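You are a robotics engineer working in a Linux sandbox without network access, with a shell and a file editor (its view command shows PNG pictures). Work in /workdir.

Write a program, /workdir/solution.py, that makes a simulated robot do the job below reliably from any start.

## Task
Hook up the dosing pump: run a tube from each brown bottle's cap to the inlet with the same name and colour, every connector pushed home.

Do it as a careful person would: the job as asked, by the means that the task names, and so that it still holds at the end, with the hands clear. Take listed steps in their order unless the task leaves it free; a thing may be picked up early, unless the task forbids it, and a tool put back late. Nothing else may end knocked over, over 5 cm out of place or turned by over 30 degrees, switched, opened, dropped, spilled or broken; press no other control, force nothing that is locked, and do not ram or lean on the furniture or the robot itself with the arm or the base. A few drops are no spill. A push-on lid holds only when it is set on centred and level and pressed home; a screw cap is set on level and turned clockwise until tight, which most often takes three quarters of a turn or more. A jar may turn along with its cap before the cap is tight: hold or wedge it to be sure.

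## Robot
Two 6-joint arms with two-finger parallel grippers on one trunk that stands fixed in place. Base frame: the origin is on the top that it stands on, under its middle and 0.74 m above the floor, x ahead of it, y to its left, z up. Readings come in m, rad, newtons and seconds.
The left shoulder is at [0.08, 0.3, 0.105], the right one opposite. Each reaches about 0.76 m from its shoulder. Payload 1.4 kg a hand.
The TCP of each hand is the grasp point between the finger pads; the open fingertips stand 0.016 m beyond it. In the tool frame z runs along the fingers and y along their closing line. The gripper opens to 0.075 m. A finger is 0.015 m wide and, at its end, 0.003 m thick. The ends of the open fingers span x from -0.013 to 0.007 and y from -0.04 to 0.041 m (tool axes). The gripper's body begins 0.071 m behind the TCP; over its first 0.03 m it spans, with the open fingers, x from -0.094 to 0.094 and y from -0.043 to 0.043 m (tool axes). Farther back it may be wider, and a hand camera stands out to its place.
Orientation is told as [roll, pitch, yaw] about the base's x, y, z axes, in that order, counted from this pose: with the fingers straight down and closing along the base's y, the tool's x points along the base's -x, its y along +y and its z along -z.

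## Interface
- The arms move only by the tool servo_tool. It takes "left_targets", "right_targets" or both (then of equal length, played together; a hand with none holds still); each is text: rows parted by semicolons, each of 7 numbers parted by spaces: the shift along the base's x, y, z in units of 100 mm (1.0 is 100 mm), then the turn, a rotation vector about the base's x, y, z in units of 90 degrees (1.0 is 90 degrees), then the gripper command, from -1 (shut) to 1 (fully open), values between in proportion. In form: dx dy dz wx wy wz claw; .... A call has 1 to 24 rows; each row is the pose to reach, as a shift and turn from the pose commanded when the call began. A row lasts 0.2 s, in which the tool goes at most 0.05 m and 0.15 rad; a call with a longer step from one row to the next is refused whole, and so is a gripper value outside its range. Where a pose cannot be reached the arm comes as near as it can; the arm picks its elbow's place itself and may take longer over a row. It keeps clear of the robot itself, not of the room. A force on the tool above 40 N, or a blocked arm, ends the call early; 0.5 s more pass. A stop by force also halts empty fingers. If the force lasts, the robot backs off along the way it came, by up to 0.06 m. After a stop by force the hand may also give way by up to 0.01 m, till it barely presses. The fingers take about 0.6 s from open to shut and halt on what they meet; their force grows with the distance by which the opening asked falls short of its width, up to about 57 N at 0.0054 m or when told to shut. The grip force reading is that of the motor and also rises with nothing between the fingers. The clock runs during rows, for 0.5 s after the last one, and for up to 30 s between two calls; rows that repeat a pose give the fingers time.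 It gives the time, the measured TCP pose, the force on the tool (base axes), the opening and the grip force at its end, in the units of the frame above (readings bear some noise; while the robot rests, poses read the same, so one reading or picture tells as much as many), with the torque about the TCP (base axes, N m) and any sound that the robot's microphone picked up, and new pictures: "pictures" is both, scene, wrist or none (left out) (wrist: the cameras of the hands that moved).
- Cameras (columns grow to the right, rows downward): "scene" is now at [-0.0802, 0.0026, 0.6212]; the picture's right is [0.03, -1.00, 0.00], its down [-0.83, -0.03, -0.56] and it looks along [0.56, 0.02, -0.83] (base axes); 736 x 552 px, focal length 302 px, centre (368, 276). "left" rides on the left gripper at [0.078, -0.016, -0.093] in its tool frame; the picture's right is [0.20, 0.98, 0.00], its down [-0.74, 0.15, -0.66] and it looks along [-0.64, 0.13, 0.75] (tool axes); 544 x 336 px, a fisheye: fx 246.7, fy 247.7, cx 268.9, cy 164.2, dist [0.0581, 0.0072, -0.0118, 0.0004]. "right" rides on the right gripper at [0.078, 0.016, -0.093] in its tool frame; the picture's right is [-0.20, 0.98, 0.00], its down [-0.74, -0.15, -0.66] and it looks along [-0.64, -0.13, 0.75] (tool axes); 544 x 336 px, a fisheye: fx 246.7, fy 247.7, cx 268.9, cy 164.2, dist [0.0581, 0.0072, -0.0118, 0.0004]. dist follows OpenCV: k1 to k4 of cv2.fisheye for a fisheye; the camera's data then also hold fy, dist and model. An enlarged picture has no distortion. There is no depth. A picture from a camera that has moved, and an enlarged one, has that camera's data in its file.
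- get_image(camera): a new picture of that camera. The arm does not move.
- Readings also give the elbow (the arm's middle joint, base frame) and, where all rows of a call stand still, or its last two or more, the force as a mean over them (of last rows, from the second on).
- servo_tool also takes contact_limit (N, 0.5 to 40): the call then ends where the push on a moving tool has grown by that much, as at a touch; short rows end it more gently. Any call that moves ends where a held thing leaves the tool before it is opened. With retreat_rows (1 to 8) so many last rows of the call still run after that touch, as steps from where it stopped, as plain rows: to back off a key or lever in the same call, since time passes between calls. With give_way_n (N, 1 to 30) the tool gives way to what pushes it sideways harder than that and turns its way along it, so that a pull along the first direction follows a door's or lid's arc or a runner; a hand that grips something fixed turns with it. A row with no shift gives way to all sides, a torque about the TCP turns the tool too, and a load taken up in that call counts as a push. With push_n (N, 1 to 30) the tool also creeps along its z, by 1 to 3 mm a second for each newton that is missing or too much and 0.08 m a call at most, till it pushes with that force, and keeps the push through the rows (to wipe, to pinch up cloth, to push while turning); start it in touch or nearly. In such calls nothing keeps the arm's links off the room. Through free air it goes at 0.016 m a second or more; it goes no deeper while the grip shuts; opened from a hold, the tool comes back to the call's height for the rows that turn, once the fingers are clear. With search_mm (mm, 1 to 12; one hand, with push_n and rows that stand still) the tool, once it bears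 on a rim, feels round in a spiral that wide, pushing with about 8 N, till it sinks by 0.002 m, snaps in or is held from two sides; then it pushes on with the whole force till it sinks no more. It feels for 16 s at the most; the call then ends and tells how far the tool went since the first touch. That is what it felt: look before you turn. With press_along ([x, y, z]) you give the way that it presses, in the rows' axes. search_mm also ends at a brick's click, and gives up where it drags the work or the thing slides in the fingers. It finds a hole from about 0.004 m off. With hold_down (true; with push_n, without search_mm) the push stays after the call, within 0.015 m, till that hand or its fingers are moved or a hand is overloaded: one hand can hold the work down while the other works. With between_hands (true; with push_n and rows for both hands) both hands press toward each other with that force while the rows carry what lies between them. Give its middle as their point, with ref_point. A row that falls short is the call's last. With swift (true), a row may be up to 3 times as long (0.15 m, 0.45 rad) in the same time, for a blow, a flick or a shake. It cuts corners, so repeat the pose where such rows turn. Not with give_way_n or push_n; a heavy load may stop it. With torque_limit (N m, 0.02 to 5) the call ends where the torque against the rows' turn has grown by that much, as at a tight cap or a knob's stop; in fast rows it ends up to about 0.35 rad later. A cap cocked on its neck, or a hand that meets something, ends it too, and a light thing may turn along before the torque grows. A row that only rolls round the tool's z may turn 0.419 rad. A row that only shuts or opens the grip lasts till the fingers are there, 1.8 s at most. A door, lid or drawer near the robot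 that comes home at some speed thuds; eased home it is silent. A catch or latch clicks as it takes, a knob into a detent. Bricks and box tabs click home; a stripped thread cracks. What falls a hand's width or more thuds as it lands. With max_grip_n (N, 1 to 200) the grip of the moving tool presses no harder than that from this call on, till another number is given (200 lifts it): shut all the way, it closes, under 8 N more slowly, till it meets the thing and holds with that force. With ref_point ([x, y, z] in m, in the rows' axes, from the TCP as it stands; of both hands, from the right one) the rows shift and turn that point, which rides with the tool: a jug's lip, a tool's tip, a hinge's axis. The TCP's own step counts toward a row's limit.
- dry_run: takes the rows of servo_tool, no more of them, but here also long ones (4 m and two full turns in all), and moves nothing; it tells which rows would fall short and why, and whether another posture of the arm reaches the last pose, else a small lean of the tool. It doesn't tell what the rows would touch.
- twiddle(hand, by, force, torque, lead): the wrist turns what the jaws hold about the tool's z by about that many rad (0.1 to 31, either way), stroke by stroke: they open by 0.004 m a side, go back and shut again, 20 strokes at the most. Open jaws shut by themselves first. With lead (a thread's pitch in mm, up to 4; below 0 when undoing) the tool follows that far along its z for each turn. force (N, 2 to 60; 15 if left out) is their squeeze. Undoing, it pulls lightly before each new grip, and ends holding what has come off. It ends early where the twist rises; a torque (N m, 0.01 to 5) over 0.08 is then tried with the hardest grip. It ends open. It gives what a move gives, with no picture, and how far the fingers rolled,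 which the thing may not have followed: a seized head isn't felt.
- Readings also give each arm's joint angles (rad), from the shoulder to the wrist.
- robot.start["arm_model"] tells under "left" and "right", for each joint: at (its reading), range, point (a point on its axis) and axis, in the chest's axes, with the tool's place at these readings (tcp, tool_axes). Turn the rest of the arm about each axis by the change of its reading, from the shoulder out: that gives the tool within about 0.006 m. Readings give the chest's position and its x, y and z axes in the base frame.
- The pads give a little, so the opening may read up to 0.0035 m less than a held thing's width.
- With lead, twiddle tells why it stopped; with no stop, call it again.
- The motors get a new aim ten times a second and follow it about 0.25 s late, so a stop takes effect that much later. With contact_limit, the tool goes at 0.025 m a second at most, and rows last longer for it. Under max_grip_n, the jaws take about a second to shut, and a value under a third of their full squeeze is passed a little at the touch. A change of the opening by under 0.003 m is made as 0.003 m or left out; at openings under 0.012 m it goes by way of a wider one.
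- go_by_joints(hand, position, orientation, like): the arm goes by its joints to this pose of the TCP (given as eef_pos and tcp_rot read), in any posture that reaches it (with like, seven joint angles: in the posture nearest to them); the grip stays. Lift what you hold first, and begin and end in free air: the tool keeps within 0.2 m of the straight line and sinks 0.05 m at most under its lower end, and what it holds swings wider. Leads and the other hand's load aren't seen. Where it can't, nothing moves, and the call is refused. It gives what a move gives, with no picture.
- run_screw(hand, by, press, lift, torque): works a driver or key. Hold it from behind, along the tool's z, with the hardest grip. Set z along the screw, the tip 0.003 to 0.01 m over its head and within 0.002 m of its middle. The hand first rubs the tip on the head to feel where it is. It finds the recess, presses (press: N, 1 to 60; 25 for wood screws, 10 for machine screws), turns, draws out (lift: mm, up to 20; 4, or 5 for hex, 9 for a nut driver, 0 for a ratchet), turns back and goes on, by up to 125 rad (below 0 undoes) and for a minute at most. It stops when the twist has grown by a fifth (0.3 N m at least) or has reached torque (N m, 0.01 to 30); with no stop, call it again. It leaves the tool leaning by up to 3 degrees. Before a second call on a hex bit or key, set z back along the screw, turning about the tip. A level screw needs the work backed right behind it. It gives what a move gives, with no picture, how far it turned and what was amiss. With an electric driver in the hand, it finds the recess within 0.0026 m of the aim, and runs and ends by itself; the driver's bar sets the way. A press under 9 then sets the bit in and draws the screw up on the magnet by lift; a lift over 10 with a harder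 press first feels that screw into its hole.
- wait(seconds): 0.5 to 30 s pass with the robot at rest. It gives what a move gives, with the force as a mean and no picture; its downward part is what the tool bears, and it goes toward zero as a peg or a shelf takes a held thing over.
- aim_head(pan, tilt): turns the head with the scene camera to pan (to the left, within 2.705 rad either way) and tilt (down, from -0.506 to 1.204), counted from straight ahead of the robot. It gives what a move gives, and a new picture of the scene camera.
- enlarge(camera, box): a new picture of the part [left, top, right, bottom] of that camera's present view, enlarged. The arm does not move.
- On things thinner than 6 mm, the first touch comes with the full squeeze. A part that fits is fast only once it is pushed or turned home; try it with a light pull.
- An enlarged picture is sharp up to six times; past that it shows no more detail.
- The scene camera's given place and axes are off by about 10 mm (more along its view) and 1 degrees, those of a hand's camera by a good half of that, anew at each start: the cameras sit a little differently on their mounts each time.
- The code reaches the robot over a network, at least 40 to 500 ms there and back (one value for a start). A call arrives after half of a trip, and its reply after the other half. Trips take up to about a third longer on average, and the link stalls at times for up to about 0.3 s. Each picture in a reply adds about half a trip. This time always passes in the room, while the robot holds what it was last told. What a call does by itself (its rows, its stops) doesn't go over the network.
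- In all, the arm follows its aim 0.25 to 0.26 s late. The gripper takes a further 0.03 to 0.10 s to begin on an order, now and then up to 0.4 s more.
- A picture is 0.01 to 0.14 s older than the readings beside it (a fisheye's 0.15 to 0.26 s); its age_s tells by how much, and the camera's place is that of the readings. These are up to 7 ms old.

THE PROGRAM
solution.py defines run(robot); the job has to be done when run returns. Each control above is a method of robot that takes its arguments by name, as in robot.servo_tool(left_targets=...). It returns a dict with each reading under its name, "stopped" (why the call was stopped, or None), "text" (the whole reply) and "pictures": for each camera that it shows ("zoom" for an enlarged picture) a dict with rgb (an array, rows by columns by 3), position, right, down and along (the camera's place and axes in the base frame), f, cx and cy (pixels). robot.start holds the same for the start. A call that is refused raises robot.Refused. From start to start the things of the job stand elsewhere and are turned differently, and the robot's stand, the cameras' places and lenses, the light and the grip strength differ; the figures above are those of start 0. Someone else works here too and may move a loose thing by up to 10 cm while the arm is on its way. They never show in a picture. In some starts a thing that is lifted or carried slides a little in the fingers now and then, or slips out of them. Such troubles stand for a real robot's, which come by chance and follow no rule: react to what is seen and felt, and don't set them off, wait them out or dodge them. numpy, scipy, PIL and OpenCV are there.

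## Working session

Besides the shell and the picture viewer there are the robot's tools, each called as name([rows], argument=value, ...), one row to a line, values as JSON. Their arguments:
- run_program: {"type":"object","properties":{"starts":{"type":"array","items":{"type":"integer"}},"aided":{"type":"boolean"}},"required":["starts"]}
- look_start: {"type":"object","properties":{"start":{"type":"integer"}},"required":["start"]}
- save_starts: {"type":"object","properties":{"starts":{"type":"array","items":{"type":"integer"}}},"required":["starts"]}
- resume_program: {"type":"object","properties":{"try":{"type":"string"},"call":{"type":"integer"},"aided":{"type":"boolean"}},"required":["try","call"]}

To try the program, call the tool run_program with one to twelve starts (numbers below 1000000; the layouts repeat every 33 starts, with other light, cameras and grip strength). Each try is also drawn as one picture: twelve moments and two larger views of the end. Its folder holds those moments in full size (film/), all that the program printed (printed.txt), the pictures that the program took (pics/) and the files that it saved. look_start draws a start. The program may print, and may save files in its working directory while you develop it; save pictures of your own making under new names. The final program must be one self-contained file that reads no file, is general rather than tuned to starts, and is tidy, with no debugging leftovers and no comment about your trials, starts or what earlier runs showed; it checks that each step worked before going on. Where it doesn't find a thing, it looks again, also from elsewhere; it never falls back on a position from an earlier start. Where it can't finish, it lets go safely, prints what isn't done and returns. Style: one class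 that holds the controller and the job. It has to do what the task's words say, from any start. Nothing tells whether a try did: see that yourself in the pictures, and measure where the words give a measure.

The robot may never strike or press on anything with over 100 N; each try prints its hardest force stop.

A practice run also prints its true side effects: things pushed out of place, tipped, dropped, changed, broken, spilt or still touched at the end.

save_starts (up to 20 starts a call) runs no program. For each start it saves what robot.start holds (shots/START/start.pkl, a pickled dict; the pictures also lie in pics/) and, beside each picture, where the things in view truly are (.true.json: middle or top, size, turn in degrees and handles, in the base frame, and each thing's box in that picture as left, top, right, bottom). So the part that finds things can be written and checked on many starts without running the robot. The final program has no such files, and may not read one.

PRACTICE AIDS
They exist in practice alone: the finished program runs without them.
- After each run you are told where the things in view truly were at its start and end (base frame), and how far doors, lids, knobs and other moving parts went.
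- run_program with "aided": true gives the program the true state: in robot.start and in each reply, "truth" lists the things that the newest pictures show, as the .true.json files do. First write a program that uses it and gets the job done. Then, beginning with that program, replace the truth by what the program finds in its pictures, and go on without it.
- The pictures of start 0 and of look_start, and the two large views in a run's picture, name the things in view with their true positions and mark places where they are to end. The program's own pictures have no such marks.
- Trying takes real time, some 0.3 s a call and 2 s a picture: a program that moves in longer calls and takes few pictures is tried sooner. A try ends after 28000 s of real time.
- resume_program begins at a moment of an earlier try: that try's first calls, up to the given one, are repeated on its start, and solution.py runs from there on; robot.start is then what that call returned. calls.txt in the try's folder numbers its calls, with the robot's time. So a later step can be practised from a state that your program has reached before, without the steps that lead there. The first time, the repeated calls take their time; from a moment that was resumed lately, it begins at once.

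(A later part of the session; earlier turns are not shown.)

```bash
cd /workdir && cat src/3_see.py src/4_see2.py
```

```text
    # ---------------------------------------------------------------- pictures

    @staticmethod
    def camera_of(picture, shift=0.0):
        return {"rgb": np.asarray(picture["rgb"], np.float32), "place": np.array(picture["position"]) + shift,
                "axes": np.array([picture["right"], picture["down"], picture["along"]]),
                "f": picture["f"], "centre": np.array([picture["cx"], picture["cy"]]) - 0.5}

    @staticmethod
    def in_tool_frame(cam, p, R):
        return dict(cam, place=R.T @ (cam["place"] - p), axes=cam["axes"] @ R)

    def zoom(self, name, cam, pixel, half):
        """An enlarged picture about a pixel, kept within the camera's view."""
        size = np.array(cam["rgb"].shape[1::-1])
        half = np.minimum(half, size / 2)
        pixel = np.clip(pixel, half, size - half)
        box = [int(x) for x in np.r_[pixel - half, pixel + half]]
        return self.call("enlarge", camera=name, box=box)["pictures"]["zoom"]

    def head_view(self, y):
        """The head's view of the bench about this y."""
        centre = np.array([0.29, y, 0.03])
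        half = 0.27 * self.head["f"] / np.linalg.norm(centre - self.head["place"])
        return self.camera_of(self.zoom("scene", self.head, self.project(self.head, centre), [half, 0.75 * half]))

    def hand_view(self, hand, place, span):
        """The hand camera's view of what lies within `span` of a place."""
        p, R = self.pose(hand)
        mount = self.mount[hand]
        d = mount["axes"] @ (R.T @ (place - p) - mount["place"] - self.lens[hand])
        aside = np.hypot(d[0], d[1]) + 1e-9
        angle = np.arctan2(aside, d[2])
        pixel = mount["centre"] + mount["f"] * angle * (1 + 0.06 * angle**2) * d[:2] / aside
        half = max(45.0, mount["f"] * np.arctan(span / np.linalg.norm(d)))
        return self.camera_of(self.zoom(hand, mount, pixel, [half, half]), R @ self.lens[hand])

    @staticmethod
    def project(cam, points):
        d = (points - cam["place"]) @ cam["axes"].T
        return cam["centre"] + cam["f"] * d[..., :2] / d[..., 2:]

    @staticmethod
    def rays(cam, pixels):
        d = (pixels - cam["centre"]) / cam["f"]
        return d @ cam["axes"][:2] + cam["axes"][2]

    def on_level(self, cam, pixels, height):
        ray = self.rays(cam, pixels)
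        return cam["place"] + ray * (height - cam["place"][2]) / ray[..., 2:]

    @staticmethod
    def sample(image, pixels):
        where = [pixels[..., 1], pixels[..., 0]]
        if image.ndim == 2:
            return ndimage.map_coordinates(image, where, order=1, mode="nearest")
        return np.stack([ndimage.map_coordinates(image[..., k], where, order=1, mode="nearest")
                         for k in range(image.shape[2])], -1)

    @staticmethod
    def chroma(rgb):
        """Hue and saturation as one complex number."""
        r, g, b = np.moveaxis(rgb, -1, 0)
        return (r - (g + b) / 2 + 0.866j * (g - b)) / (rgb.max(-1) + 10)

    @staticmethod
    def circle(count):
        angle = np.arange(count) * 2 * np.pi / count
        return np.c_[np.cos(angle), np.sin(angle), 0 * angle]

    def sharpen(self, rgb, points, normals):
        """Moves points along their normals to where the colour changes most steeply."""
        steps = np.linspace(-3, 3, 13)
        for _ in range(2):
            profile = self.sample(rgb, points[:, None] + steps[:, None] * normals[:, None])
            change = (np.diff(profile, axis=1) ** 2).sum(-1) + 1e-9
            points = points + normals * ((change @ (steps[1:] + steps[:-1]) / 2) / change.sum(1))[:, None]
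        return points

    # ---------------------------------------------------------------- seeing connectors

    def blue_blobs(self, cam, least, shadows):
        """The outlines of the connector-blue patches; next to shadows only the blueness tells the edge."""
        rgb = cv2.GaussianBlur(cam["rgb"], (0, 0), 0.8)
        rgb = rgb / self.cast(rgb)
        blue = rgb[..., 2] - rgb[..., :2].max(-1)
        mask = ((blue > 0.3 * (rgb[..., 2] + 20)) & (rgb[..., 0] < rgb[..., 1] + 0.25 * blue + 4)).astype(np.uint8)
        mask = cv2.morphologyEx(mask, cv2.MORPH_CLOSE, np.ones((3, 3), np.uint8))
        blobs = []
        for contour in cv2.findContours(mask, cv2.RETR_EXTERNAL, cv2.CHAIN_APPROX_NONE)[0]:
            if cv2.contourArea(contour) < least:
                continue
            points = contour[:, 0].astype(float)
            along = np.roll(points, -3, 0) - np.roll(points, 3, 0)
            normals = np.c_[-along[:, 1], along[:, 0]] / (np.linalg.norm(along, axis=1)[:, None] + 1e-9)
            inside = ((points > 1) & (points < np.array(mask.shape[::-1]) - 2)).all(1)
            every = max(1, len(points) // 400)
            edge = self.sharpen(blue[..., None] if shadows else rgb, points[inside][::every], normals[inside][::every])
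            blobs.append({"edge": edge, "moments": cv2.moments(contour), "cut": not inside.all()})
        return blobs

    def cast(self, rgb):
        """The colour cast, from the bright and nearly grey parts."""
        pixels = rgb[::4, ::4].reshape(-1, 3)
        grey = pixels[(np.abs(self.chroma(pixels)) < 0.25) & (pixels.min(1) > 90) & (pixels.max(1) < 252)]
        if len(grey) < 100:
            return np.ones(3, np.float32)
        colour = np.median(grey, 0)
        return colour / colour.mean()

    def outline_gap(self, cam, middle, axis, pixels):
        """How far (m) each pixel lies outside the silhouette of a connector in this pose."""
        u = self.unit(np.cross(axis, middle - cam["place"]))
        ring = self.circle(24)[:, :2] @ np.array([u, np.cross(axis, u)])
        gaps = []
        for part in CONNECTOR:
            points = np.concatenate([middle + s * axis + r * ring for s, r in part])
            sides = ConvexHull(self.project(cam, points)).equations
            gaps.append((pixels @ sides[:, :2].T + sides[:, 2]).max(1))
        return np.min(gaps, 0) * np.linalg.norm(middle - cam["place"]) / cam["f"]

    def fit_connector(self, cam, edge, middle, axis, prior, grains):
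        """Fits a connector to edge pixels, from coarse to fine; returns its pose and the gaps."""
        for grain in grains:
            u = self.unit(np.cross(axis, middle - cam["place"]))
            across = np.array([u, np.cross(axis, u)])

            def pose(x):
                return middle + x[:3] * 1e-3, self.unit(axis + x[3:] @ across * 0.05)

            def misfit(x):
                gap = self.outline_gap(cam, *pose(x), edge) / grain
                return np.r_[gap * np.sqrt(60 / len(edge) / (1 + gap**2 / 4)), prior(*pose(x))]

            middle, axis = pose(least_squares(misfit, np.zeros(5), diff_step=None, max_nfev=15).x)
        return middle, axis, self.outline_gap(cam, middle, axis, edge)

    def lying_connectors(self, cam, level, slack):
        """All connectors that lie about level at a height that is known within `slack`."""
        found = []
        size = cam["f"] / np.linalg.norm(self.on_level(cam, cam["centre"], level) - cam["place"])
        for blob in self.blue_blobs(cam, 70e-6 * size**2, shadows=True):
            if blob["cut"]:
                continue
            m = blob["moments"]
            pixel = np.array([m["m10"], m["m01"]]) / m["m00"]
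            if self.rays(cam, pixel)[2] > -0.3:
                continue
            flat = self.on_level(cam, blob["edge"], level)
            middle = self.on_level(cam, pixel, level)
            axis = np.linalg.svd(flat - middle, full_matrices=False)[2][0]
            if not 0.02 < np.ptp(flat @ axis) < 0.056:
                continue
            grain = max(0.00025, 0.5 / size)
            fits = [self.fit_connector(cam, blob["edge"], middle, sign * axis,
                                       lambda c, a: [(c[2] - level) / slack, a[2] / 0.04], (3 * grain, grain))
                    for sign in (1, -1)]
            middle, axis, gap = min(fits, key=lambda fit: np.log1p((fit[2] / grain) ** 2).mean())
            found.append({"middle": middle, "axis": axis, "fit": (np.abs(gap) < 2 * grain).mean()})
        return found

    # ---------------------------------------------------------------- seeing sockets

    def sockets_in(self, cam, level):
        """Dark holes in the middle of a coloured cap, or of a white disc on a coloured label."""
        rgb = cam["rgb"] / self.cast(cam["rgb"])
        bright = rgb.max(-1)
        size = cam["f"] / np.linalg.norm(self.on_level(cam, cam["centre"], level) - cam["place"])
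        core = cv2.GaussianBlur(bright, (0, 0), 0.0009 * size)
        dip = core / (cv2.GaussianBlur(bright, (0, 0), 0.005 * size) + 1)
        lowest = ndimage.minimum_filter(dip, int(0.008 * size) + 1)
        ring = self.circle(32)
        found = []
        for v, u in zip(*np.nonzero((dip == lowest) & (dip < 0.75))):
            pixel = np.array([u, v], float)
            if self.rays(cam, pixel)[2] > -0.3:
                continue
            place = self.on_level(cam, pixel, level)
            near, far = (self.sample(rgb, self.project(cam, place + r * ring)) for r in (0.0065, 0.0148))
            colours = self.chroma(far)
            colour = np.median(colours.real) + 1j * np.median(colours.imag)
            even = (np.abs(colours - colour) < 0.35 * abs(colour)).mean()
            contrast = core[v, u] / (np.percentile(near.max(1), 20) + 1)
            if abs(colour) > 0.3 and even > 0.6 and contrast < 0.7:
                kind = "inlet" if np.median(np.abs(self.chroma(near))) < 0.5 * abs(colour) else "cap"
                found.append({"kind": kind, "pixel": pixel, "hue": np.angle(colour), "score": even - contrast})
        return found

    def fit_hole(self, cam, pixel, level):
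        """The middle and the axis of the hole at this pixel, from its dark ellipse."""
        middle, normal = self.on_level(cam, pixel, level), UP
        grey = cv2.GaussianBlur(cam["rgb"].mean(-1), (0, 0), 0.7)
        spokes = self.circle(64)
        outward = self.project(cam, middle + HOLE_RADIUS * spokes) - pixel
        steps = np.linspace(0.3, 1.7, 57)
        profile = self.sample(grey, pixel + steps[:, None] * outward[:, None])
        dark = np.median(profile[:, :6])
        lit = profile > (dark + np.median(profile.max(1))) / 2
        edge = (pixel + steps[lit.argmax(1)][:, None] * outward)[lit.any(1)]
        if len(edge) < 30:
            return None
        edge = self.sharpen(grey[..., None], edge, (outward / np.linalg.norm(outward, axis=1)[:, None])[lit.any(1)])
        rays = self.rays(cam, edge)

        def gaps(x):
            c, n = middle + x[:3] * 1e-3, self.unit(normal + np.r_[x[3:], 0] * 0.1)
            hits = cam["place"] + rays * ((c - cam["place"]) @ n / (rays @ n))[:, None]
            return (np.linalg.norm(hits - c, axis=1) - HOLE_RADIUS) / 4e-5

        x = least_squares(lambda x: np.r_[gaps(x), x[3:]], np.zeros(5), loss="soft_l1").x
        x = least_squares(lambda x: np.r_[gaps(x), x[3:]], x, loss="cauchy").x
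        if (np.abs(gaps(x)) < 2.5).sum() < 36:
            return None
        return middle + x[:3] * 1e-3, self.unit(normal + np.r_[x[3:], 0] * 0.1)

    # ---------------------------------------------------------------- seeing the hand

    def lens_shift(self, cam, p, R, width):
        """Where the hand's camera truly sits, from where it shows the two open fingertips."""
        place = R.T @ (cam["place"] - p)
        rgb = cv2.GaussianBlur(cam["rgb"], (0, 0), 1.0)
        grey = rgb.max(-1)
        seen, true = [], []
        for side in (-1, 1):
            corner = np.array([0.006, side * (width / 2 + 0.0015), 0.016])
            xs, ys = np.meshgrid(np.arange(-0.02, 0.016, 1e-4), np.arange(-0.02, 0.02, 2e-4), indexing="ij")
            points = corner + np.stack([xs, ys, 0 * xs], -1)
            patch = self.sample(grey, self.project(cam, p + points @ R.T))
            dark, bright = np.percentile(patch, [3, 70])
            labels = ndimage.label(ndimage.binary_opening(patch < 0.6 * dark + 0.4 * bright, np.ones((3, 3))))[0]
            if bright < 1.6 * dark or not labels[0].any():
                return None
            rows, columns = np.nonzero(labels == np.bincount(labels[0][labels[0] > 0]).argmax())
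            top = rows >= rows.max() - 5
            if rows.max() > len(xs) - 3 or np.ptp(columns[top]) > 25:
                return None
            seen.append([points[rows.max(), 0, 0], points[0, columns[top], 1].mean(), corner[2]])
            true.append(corner)
        seen, true = np.array(seen) - place, np.array(true)
        scale = (true[1, 1] - true[0, 1]) / (seen[1, 1] - seen[0, 1])
        shift = true.mean(0) - scale * seen.mean(0) - place
        return shift if np.linalg.norm(shift) < 0.02 and abs(seen[0, 0] - seen[1, 0]) < 0.003 else None

    def held_connector(self, cam):
        """The middle and the spigot's direction of the connector between the fingers (all in the tool frame)."""
        grip = self.project(cam, np.array([0.003, 0.0, 0.013]))
        blobs = [blob for blob in self.blue_blobs(cam, 100, shadows=False)
                 if len(blob["edge"]) and np.linalg.norm(blob["edge"] - grip, axis=1).min() < 0.08 * cam["f"]]
        if not blobs:
            return None
        edge = np.concatenate([blob["edge"] for blob in blobs])
        rays = self.rays(cam, edge)
        at_tips = cam["place"] + rays * (FINGER_CORNER[2] - cam["place"][2]) / rays[:, 2:]
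        behind_finger = (at_tips[:, 1] * np.sign(cam["place"][1]) > 0.0025) & (at_tips[:, 0] < FINGER_CORNER[0] + 0.001)
        edge = edge[(np.abs(at_tips[:, 1]) < 0.011) & (at_tips[:, 0] > -0.003) & ~behind_finger]
        if len(edge) < 30:
            return None

        def inliers(gap, grain):
            return (1 / (1 + (gap / grain) ** 2)).sum()

        fits = []
        for angle in (0.0, 0.2, 0.4, 0.7, 1.0):
            axis = np.array([np.sin(angle), 0.0, np.cos(angle)])
            starts = (np.array([x, y, 0.0145]) for x in np.arange(-0.009, 0.009, 0.0007) for y in (-0.001, 0, 0.001))
            middle = max(starts, key=lambda c: inliers(self.outline_gap(cam, c, axis, edge), 5e-4))
            fits.append(self.fit_connector(cam, edge, middle, axis,
                                           lambda c, a: [c[1] / 0.002, a[1] / 0.02, (c[2] - 0.0145) / 0.001],
                                           (4e-4, 2e-4, 1e-4)))
        middle, axis, gap = max(fits, key=lambda fit: inliers(fit[2], 1.5e-4))
        close = np.abs(gap) < 0.0002
        to_tip = np.linalg.norm(edge - self.project(cam, middle + SPIGOT_TIP * axis), axis=1) / cam["f"]
        if (close & (to_tip < 0.02)).sum() < 6:
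            return None
        return {"middle": middle, "axis": axis, "fit": close.sum() / (np.abs(gap) < 0.0015).sum()}
```

```bash
cd /workdir && cat src/5_survey.py src/6_pick.py
```

```text
    # ---------------------------------------------------------------- surveying

    @staticmethod
    def hue_gap(a, b):
        return abs((a["hue"] - b["hue"] + np.pi) % (2 * np.pi) - np.pi)

    def find_sockets(self):
        """Finds the four caps and the four inlets, and pairs them by their colours."""
        for pan, tilt in ((0.0, 1.0), (0.1, 1.1), (-0.1, 0.9), (0.0, 1.2)):
            self.head = self.camera_of(self.call("aim_head", pan=pan, tilt=tilt)["pictures"]["scene"])
            seen = []
            for cam in map(self.head_view, (0.24, -0.2)):
                seen += [dict(s, place=self.on_level(cam, s["pixel"], SOCKET_HEIGHT[s["kind"]]), plugged=False)
                         for s in self.sockets_in(cam, 0.09)]
            found = {"cap": [], "inlet": []}
            for socket in sorted(seen, key=lambda s: -s["score"]):
                same = found[socket["kind"]]
                if len(same) < 4 and all(np.linalg.norm(socket["place"] - s["place"]) > 0.02 for s in same):
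                    same.append(socket)
            caps, inlets = (sorted(found[kind], key=lambda s: -s["place"][1]) for kind in ("cap", "inlet"))
            if len(caps) + len(inlets) < 8 or np.ptp([s["place"][0] for s in caps + inlets]) > 0.06:
                continue
            gaps = np.array([[self.hue_gap(cap, inlet) for inlet in inlets] for cap in caps])
            match = linear_sum_assignment(gaps)
            if gaps[match].max() < 0.35:
                self.sockets = caps + inlets
                self.pairs = [(caps[i], inlets[k]) for i, k in zip(*match)]
                return
        raise RuntimeError("the caps and the inlets were not all found")

    def map_bench(self):
        """Sets up what the hands keep clear of, as (middle, direction, half sizes, rounding, top)."""
        caps, inlets = (np.array([s["place"] * FLAT for s in self.sockets if s["kind"] == kind])
                        for kind in ("cap", "inlet"))
        self.row, self.middle = caps[:, 0].mean(), inlets[:, 1].mean()
        across = self.unit(inlets[0] - inlets[-1])
        front = np.cross(across, UP)
        self.obstacles = [(inlets.mean(0) + 0.007 * front, across, (0.108, 0.05), 0.0, 0.079),
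                          (inlets.mean(0) + 0.04 * front, across, (0.098, 0.035), 0.0, 0.062)]
        for rack, outer, side in ((caps[:2], caps[0], 1), (caps[2:], caps[3], -1)):
            self.obstacles.append((rack.mean(0), LEFT, (0.087, RACK_HALF_DEPTH), 0.0, 0.03))
            self.obstacles.append((outer + side * 0.447 * LEFT, LEFT, (0.3, 0.5), 0.0, 0.1))
        for cap in caps:
            self.obstacles += [(cap, LEFT, (0.0, 0.0), 0.032, 0.075), (cap, LEFT, (0.0, 0.0), 0.02, 0.104)]

    def survey(self, ys=(0.24, -0.2)):
        """Notes where connectors lie about these y; returns those that lie where none lay before."""
        seen, kept = [], self.lying
        for cam in map(self.head_view, ys):
            plugs = self.project(cam, np.array([s["place"] + 0.005 * UP for s in self.sockets]))
            for connector in self.lying_connectors(cam, BARREL_RADIUS, 0.0005):
                pixel = self.project(cam, connector["middle"])
                if (connector["fit"] > 0.4 and np.linalg.norm(plugs - pixel, axis=1).min() > 0.035 * cam["f"]
                        and self.nearest(seen, connector["middle"])[1] > 0.008):
                    seen.append(connector)
        moved = [c for c in seen if self.nearest(kept, c["middle"])[1] > 0.008 and c["fit"] > 0.5]
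        self.lying = seen + [c for c in kept if min(abs(c["middle"][1] - y) for y in ys) > 0.24
                             and self.nearest(seen, c["middle"])[1] > 0.008]
        return moved

    @staticmethod
    def nearest(connectors, place):
        """The connector nearest to a place in plan, and how far off it is."""
        gaps = [np.linalg.norm((c["middle"] - place)[:2]) for c in connectors]
        return (connectors[int(np.argmin(gaps))], min(gaps)) if gaps else (None, np.inf)

    def calibrate_lens(self, hand):
        for ahead, aside in ((0.16, 0.15), (0.18, 0.12), (0.14, 0.2), (0.17, 0.08), (0.19, 0.18)):
            place = np.array([self.row + ahead, self.middle + aside * SIDE[hand], 0.07])
            self.go({hand: [self.upright(hand, place + z * UP, SIDE[hand] * LEFT) for z in (0.05, 0.0)]}, rest=1)
            cam = self.hand_view(hand, self.where(hand, FINGER_CORNER), 0.056)
            shift = self.lens_shift(cam, *self.pose(hand), self.now[hand + "_width"])
            if shift is not None:
                self.lens[hand] = shift
                return
        raise RuntimeError(f"the {hand} hand's camera does not show its fingertips")

    def sight(self, hand, socket, guess, span):
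        """The hole of a socket and its axis, as this hand sees them near the guess."""
        cam = self.hand_view(hand, guess, span)
        fellows = [s for s in self.sockets if s["kind"] == socket["kind"]]
        for seen in sorted(self.sockets_in(cam, guess[2]), key=lambda s: -s["score"]):
            place = self.on_level(cam, seen["pixel"], guess[2])
            if (seen["kind"] == socket["kind"] and min(fellows, key=lambda s: self.hue_gap(s, seen)) is socket
                    and np.linalg.norm(place - guess) < span):
                hole = self.fit_hole(cam, seen["pixel"], guess[2])
                if hole and abs(hole[0][2] - guess[2]) < 0.4 * span and hole[1][2] > 0.98:
                    return hole
        return None

    def find_lane(self, hand):
        """Locates this hand's rack by its own camera and the bench before it by touch."""
        caps = [s for s in self.sockets if s["kind"] == "cap" and (s["place"][1] - self.middle) * SIDE[hand] > 0]
        gap = np.mean([s["place"] for s in caps], 0)
        self.opening[hand] = 0.0
        for offset in ((0.04, 0.0, 0.055), (0.03, 0.015, 0.07), (0.06, -0.015, 0.05)):
            self.go({hand: [self.upright(hand, gap + [0.12, 0.0, 0.05], -AHEAD),
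                            self.upright(hand, gap + offset, -AHEAD)]}, rest=1)
            holes = [self.sight(hand, s, s["place"], 0.055) for s in caps]
            if all(holes):
                break
        else:
            raise RuntimeError(f"the {hand} hand does not see its bottles")
        self.bias[hand] = np.mean([hole[0] for hole in holes], 0) - gap
        lane = gap * FLAT + [RACK_HALF_DEPTH, 0.016 * SIDE[hand], 0.0]
        spots = [lane + [x, y, 0.0] for x in np.arange(0.09, 0.14, 0.011) for y in (0.0, -0.02, 0.02)]
        spots.sort(key=lambda spot: -min(self.nearest(self.lying, spot)[1], 0.04))
        spots = spots[0], next(s for s in spots if abs(s[0] - spots[0][0]) > 0.01)
        self.go({hand: [self.upright(hand, spots[0] + self.bias[hand] + 0.14 * UP, -AHEAD)]})
        heights = []
        for spot in spots:
            self.go({hand: [self.upright(hand, spot + self.bias[hand] + 0.04 * UP, -AHEAD)]})
            if self.shift(hand, -0.045 * UP, pace=0.25, contact_limit=3):
                heights.append(self.where(hand, FINGER_APEX)[2])
            self.shift(hand, 0.025 * UP)
        if not heights:
            raise RuntimeError(f"the {hand} hand does not feel the bench")
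        self.bias[hand][2] = min(heights)
        self.lane[hand] = lane + self.bias[hand]

    # ---------------------------------------------------------------- taking a tube

    def connector_axes(self, connector):
        axis = self.unit(connector["axis"] * FLAT)
        return np.c_[axis, np.cross(UP, axis), UP]

    def grasp_pose(self, connector, grasp):
        """Where the fingertips meet the bench for a grasp, and the tool's axes."""
        axes = self.connector_axes(connector)
        return connector["middle"] + axes @ grasp["apex"], axes @ grasp["axes"]

    def best_grasp(self, hand, connector, proper=True):
        """The grasp with the most room. Only a proper one leaves the connector fit to be swung round."""
        styles = [(PICK_ANGLE, 1, 0.0, True)]
        if not proper:
            styles += [(np.pi / 2, way, roll, False) for way in (1, -1) for roll in (0.0, 0.12, -0.12)]
        others = [c for c in self.lying if np.linalg.norm((c["middle"] - connector["middle"])[:2]) > 0.008]
        bodies = np.reshape([c["middle"] + s * c["axis"] for c in others for s in (-0.008, 0.0, 0.008)], (-1, 3))
        options = []
        for angle, way, roll, fit in styles:
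            for yaw in (0.0, 0.2, -0.2, 0.4, -0.4):
                grasp = {"axes": self.turn(yaw * UP) @ self.turn(roll * AHEAD) @ self.grip_axes(way * AHEAD, UP, angle),
                         "apex": -BARREL_RADIUS * UP - (0.003 * (AHEAD + self.heading(yaw)) if fit else 0.0),
                         "way": way, "proper": fit, "opening": 0.02 + 0.015 * abs(yaw)}
                place, R = self.grasp_pose(connector, grasp)
                p = place - R @ FINGER_APEX
                if self.joint_room(self.joints_for(hand, p + self.bias[hand] + 0.01 * UP, R)) < 0.02:
                    continue
                room = self.clearance(hand, p, R, grasp["opening"])
                tips = [place + R @ [x, side * (grasp["opening"] / 2 + 0.0015), 0]
                        for x in (-0.005, 0.008) for side in (-1, 1)]
                crowd = min(np.linalg.norm((bodies - tip)[:, :2], axis=1).min(initial=0.012) for tip in tips)
                if room > (0.003 if fit else -0.001):
                    options.append(dict(grasp, score=min(room, 0.012) + crowd - 0.006 * abs(yaw) - 0.05 * abs(roll)
                                        - (0.0 if fit else 0.02)))
        return max(options, key=lambda option: option["score"], default=None)

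    def recognise(self, hand, connector, seen):
        """Which of the connectors that a hand sees is this one of the head's, going by all of them."""
        def misfit(candidate):
            offset = (candidate["middle"] - connector["middle"]) * FLAT
            turned = np.linalg.norm(np.cross(candidate["axis"], connector["axis"]))
            rest = sum(min(self.nearest(self.lying, c["middle"] - offset)[1] / 0.005, 2.0) ** 2 for c in seen)
            return (np.linalg.norm(offset - self.bias[hand] * FLAT) / 0.012) ** 2 + (turned / 0.2) ** 2 + rest

        near = [c for c in seen if self.nearest([c], connector["middle"] + self.bias[hand])[1] < 0.03]
        return min(near, key=misfit, default=None)

    def pick(self, hand, connector, proper=True):
        """Takes a connector from the bench."""
        grasp = self.best_grasp(hand, connector, proper)
        place, R = self.grasp_pose(connector, grasp)
        self.opening[hand] = 0.035
        self.go({hand: [self.reach(hand, place + self.bias[hand] + z * UP, R, FINGER_APEX) for z in (0.14, 0.07)]},
                rest=1)
        level = BARREL_RADIUS + self.bias[hand][2]
        cam = self.hand_view(hand, connector["middle"] + self.bias[hand], 0.06)
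        seen = self.recognise(hand, connector, [c for c in self.lying_connectors(cam, level, 0.005) if c["fit"] > 0.5])
        grasp = seen and self.best_grasp(hand, dict(connector, axis=seen["axis"]), proper)
        if not grasp:
            self.say("the connector is not where it was seen")
            return False
        self.opening[hand] = grasp["opening"]
        for height in (0.03, 0.016):
            place, R = self.grasp_pose(seen, grasp)
            self.settle(hand, place + height * UP, R, FINGER_APEX, 0.002)
            cam = self.hand_view(hand, seen["middle"], 0.03)
            closer, gap = self.nearest([c for c in self.lying_connectors(cam, seen["middle"][2], 0.004)
                                        if c["fit"] > 0.6 and c["axis"] @ seen["axis"] > 0.8], seen["middle"])
            if gap < 0.012:
                seen = closer
        place, R = self.grasp_pose(seen, grasp)
        self.settle(hand, place + 0.012 * UP, R, FINGER_APEX)
        self.go({hand: [self.reach(hand, place - 0.015 * UP, R, FINGER_APEX)]}, pace=0.2, contact_limit=3)
        self.opening[hand] = 0.015
        self.shift(hand, -0.002 * UP, rest=1)
        self.grip(hand, 0.0, max_grip_n=200)
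        self.lying = [c for c in self.lying if c is not connector]
        if not 0.008 < self.now[hand + "_width"] < 0.0128:
            self.say(f"the {hand} hand did not get hold of one barrel")
            self.let_go(hand)
            return False
        self.held[hand] = {"way": grasp["way"], "proper": grasp["proper"], "swung": False, "misses": 0}
        self.shift(hand, 0.04 * UP, pace=0.5)
        return self.holds(hand)

    def let_go(self, hand):
        self.held[hand] = None
        self.grip(hand, 0.028)
        self.shift(hand, 0.04 * UP, pace=0.5)
        self.rise([hand])

    def carrying(self, hand, y, height):
        """Joints for holding a connector over the open bench with its tube toward the middle."""
        place = np.array([self.row + 0.16, y, height]) + self.bias[hand]
        return self.reach(hand, place, self.grip_axes(self.held[hand]["way"] * SIDE[hand] * LEFT, UP, 1.3))

    def put_down(self, hand):
        """Lays a held connector on a free spot of this hand's side, its spigot outward."""
        if not self.holds(hand):
            return
        y = self.middle + 0.2 * SIDE[hand]
        self.make_room(hand, y)
        spots = [np.array([self.row + x, y + aside, 0.0]) for x in (0.15, 0.17, 0.13, 0.19) for aside in (0, -0.03, 0.03)]
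        spot = max(spots, key=lambda s: min(self.nearest(self.lying, s)[1], 0.05)) + self.bias[hand]
        R = self.grip_axes(self.held[hand]["way"] * SIDE[hand] * LEFT, UP, 1.3)
        self.go({hand: [self.reach(hand, spot + z * UP, R) for z in (0.12, 0.05)]}, pace=0.6)
        self.shift(hand, -0.05 * UP, pace=0.25, contact_limit=3)
        self.let_go(hand)

    def lay_out(self, hand):
        """Hoists a tube by one end till it hangs free, and lays its other end out for the other hand."""
        side, path = SIDE[hand], []
        beyond = [c["middle"][0] for c in self.lying if (c["middle"][1] - self.middle) * side < 0]
        x = max(self.row + np.arange(0.14, 0.2, 0.01), key=lambda x: np.abs(np.subtract(beyond, x)).min(initial=0.03))
        for aside, height, pitch in ((0.2, 0.2, 1.2), (0.15, 0.32, 0.8), (0.08, 0.42, 0.35), (0.02, 0.52, 0.0),
                                     (-0.1, 0.52, 0.0), (-0.08, 0.44, 0.2), (0.04, 0.36, 0.6), (0.18, 0.28, 0.9)):
            place = np.array([x, self.middle + side * aside, height]) + self.bias[hand]
            out = self.unit((place - self.arm_base(hand)) * FLAT)
            fingers, outward = np.cos(pitch) * out - np.sin(pitch) * UP, side * np.cross(UP, out)
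            path.append(self.reach(hand, place + 0.05 * outward,
                                   self.grip_axes(fingers, self.held[hand]["way"] * outward, 0.0)))
        if not self.go({hand: path[:5]}, pace=0.7):
            self.call("wait", seconds=2.0)
            self.go({hand: path[5:] + [self.carrying(hand, self.middle + side * 0.32, 0.17)]}, pace=0.5)

    def find_other_end(self, hand, afresh):
        """The connector that follows when this hand draws on its tube, where the other hand can take it."""
        other, side = OTHER[hand], SIDE[hand]
        self.park([other])
        outward = np.clip((self.where(hand)[1] - self.bias[hand][1] - self.middle) * side + 0.01, 0.15, 0.34)
        self.go({hand: [self.carrying(hand, self.middle + side * outward, 0.15)]}, pace=0.6)
        for attempt in range(6):
            if not self.holds(hand):
                break
            moved = self.survey([self.middle - side * 0.2])
            if len(moved) == 1 and self.best_grasp(other, moved[0]) and (attempt or not afresh):
                return moved[0]
            if attempt % 2 == 0:
                self.lay_out(hand)
            else:
                self.shift(hand, 0.03 * side * LEFT + 0.02 * UP, pace=0.5)
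        return None

    def share_a_tube(self):
        """Whether the hands hold the two ends of one tube: it comes taut when they part."""
        self.rise(HANDS)
        self.go({hand: [self.carrying(hand, self.middle + SIDE[hand] * (TUBE_SPAN / 2 - 0.04), 0.15)]
                 for hand in HANDS}, pace=0.6)
        taut = self.shift("left", 0.12 * LEFT, pace=0.25, contact_limit=3)
        span = np.linalg.norm(self.where("left") - self.where("right"))
        self.shift("left", -0.07 * LEFT)
        return bool(taut) and span > TUBE_SPAN - 0.06

    def inspect(self, hand):
        """Measures how the connector sits in the fingers."""
        cam = self.hand_view(hand, self.where(hand, np.array([0.003, 0.0, 0.016])), 0.026)
        seen = self.held_connector(self.in_tool_frame(cam, *self.pose(hand)))
        if not seen or seen["fit"] < 0.55:
            return False
        self.held[hand].update(seen, tip=seen["middle"] + SPIGOT_TIP * seen["axis"],
                               angle=np.arctan2(seen["axis"][0], seen["axis"][2]))
        return True
```

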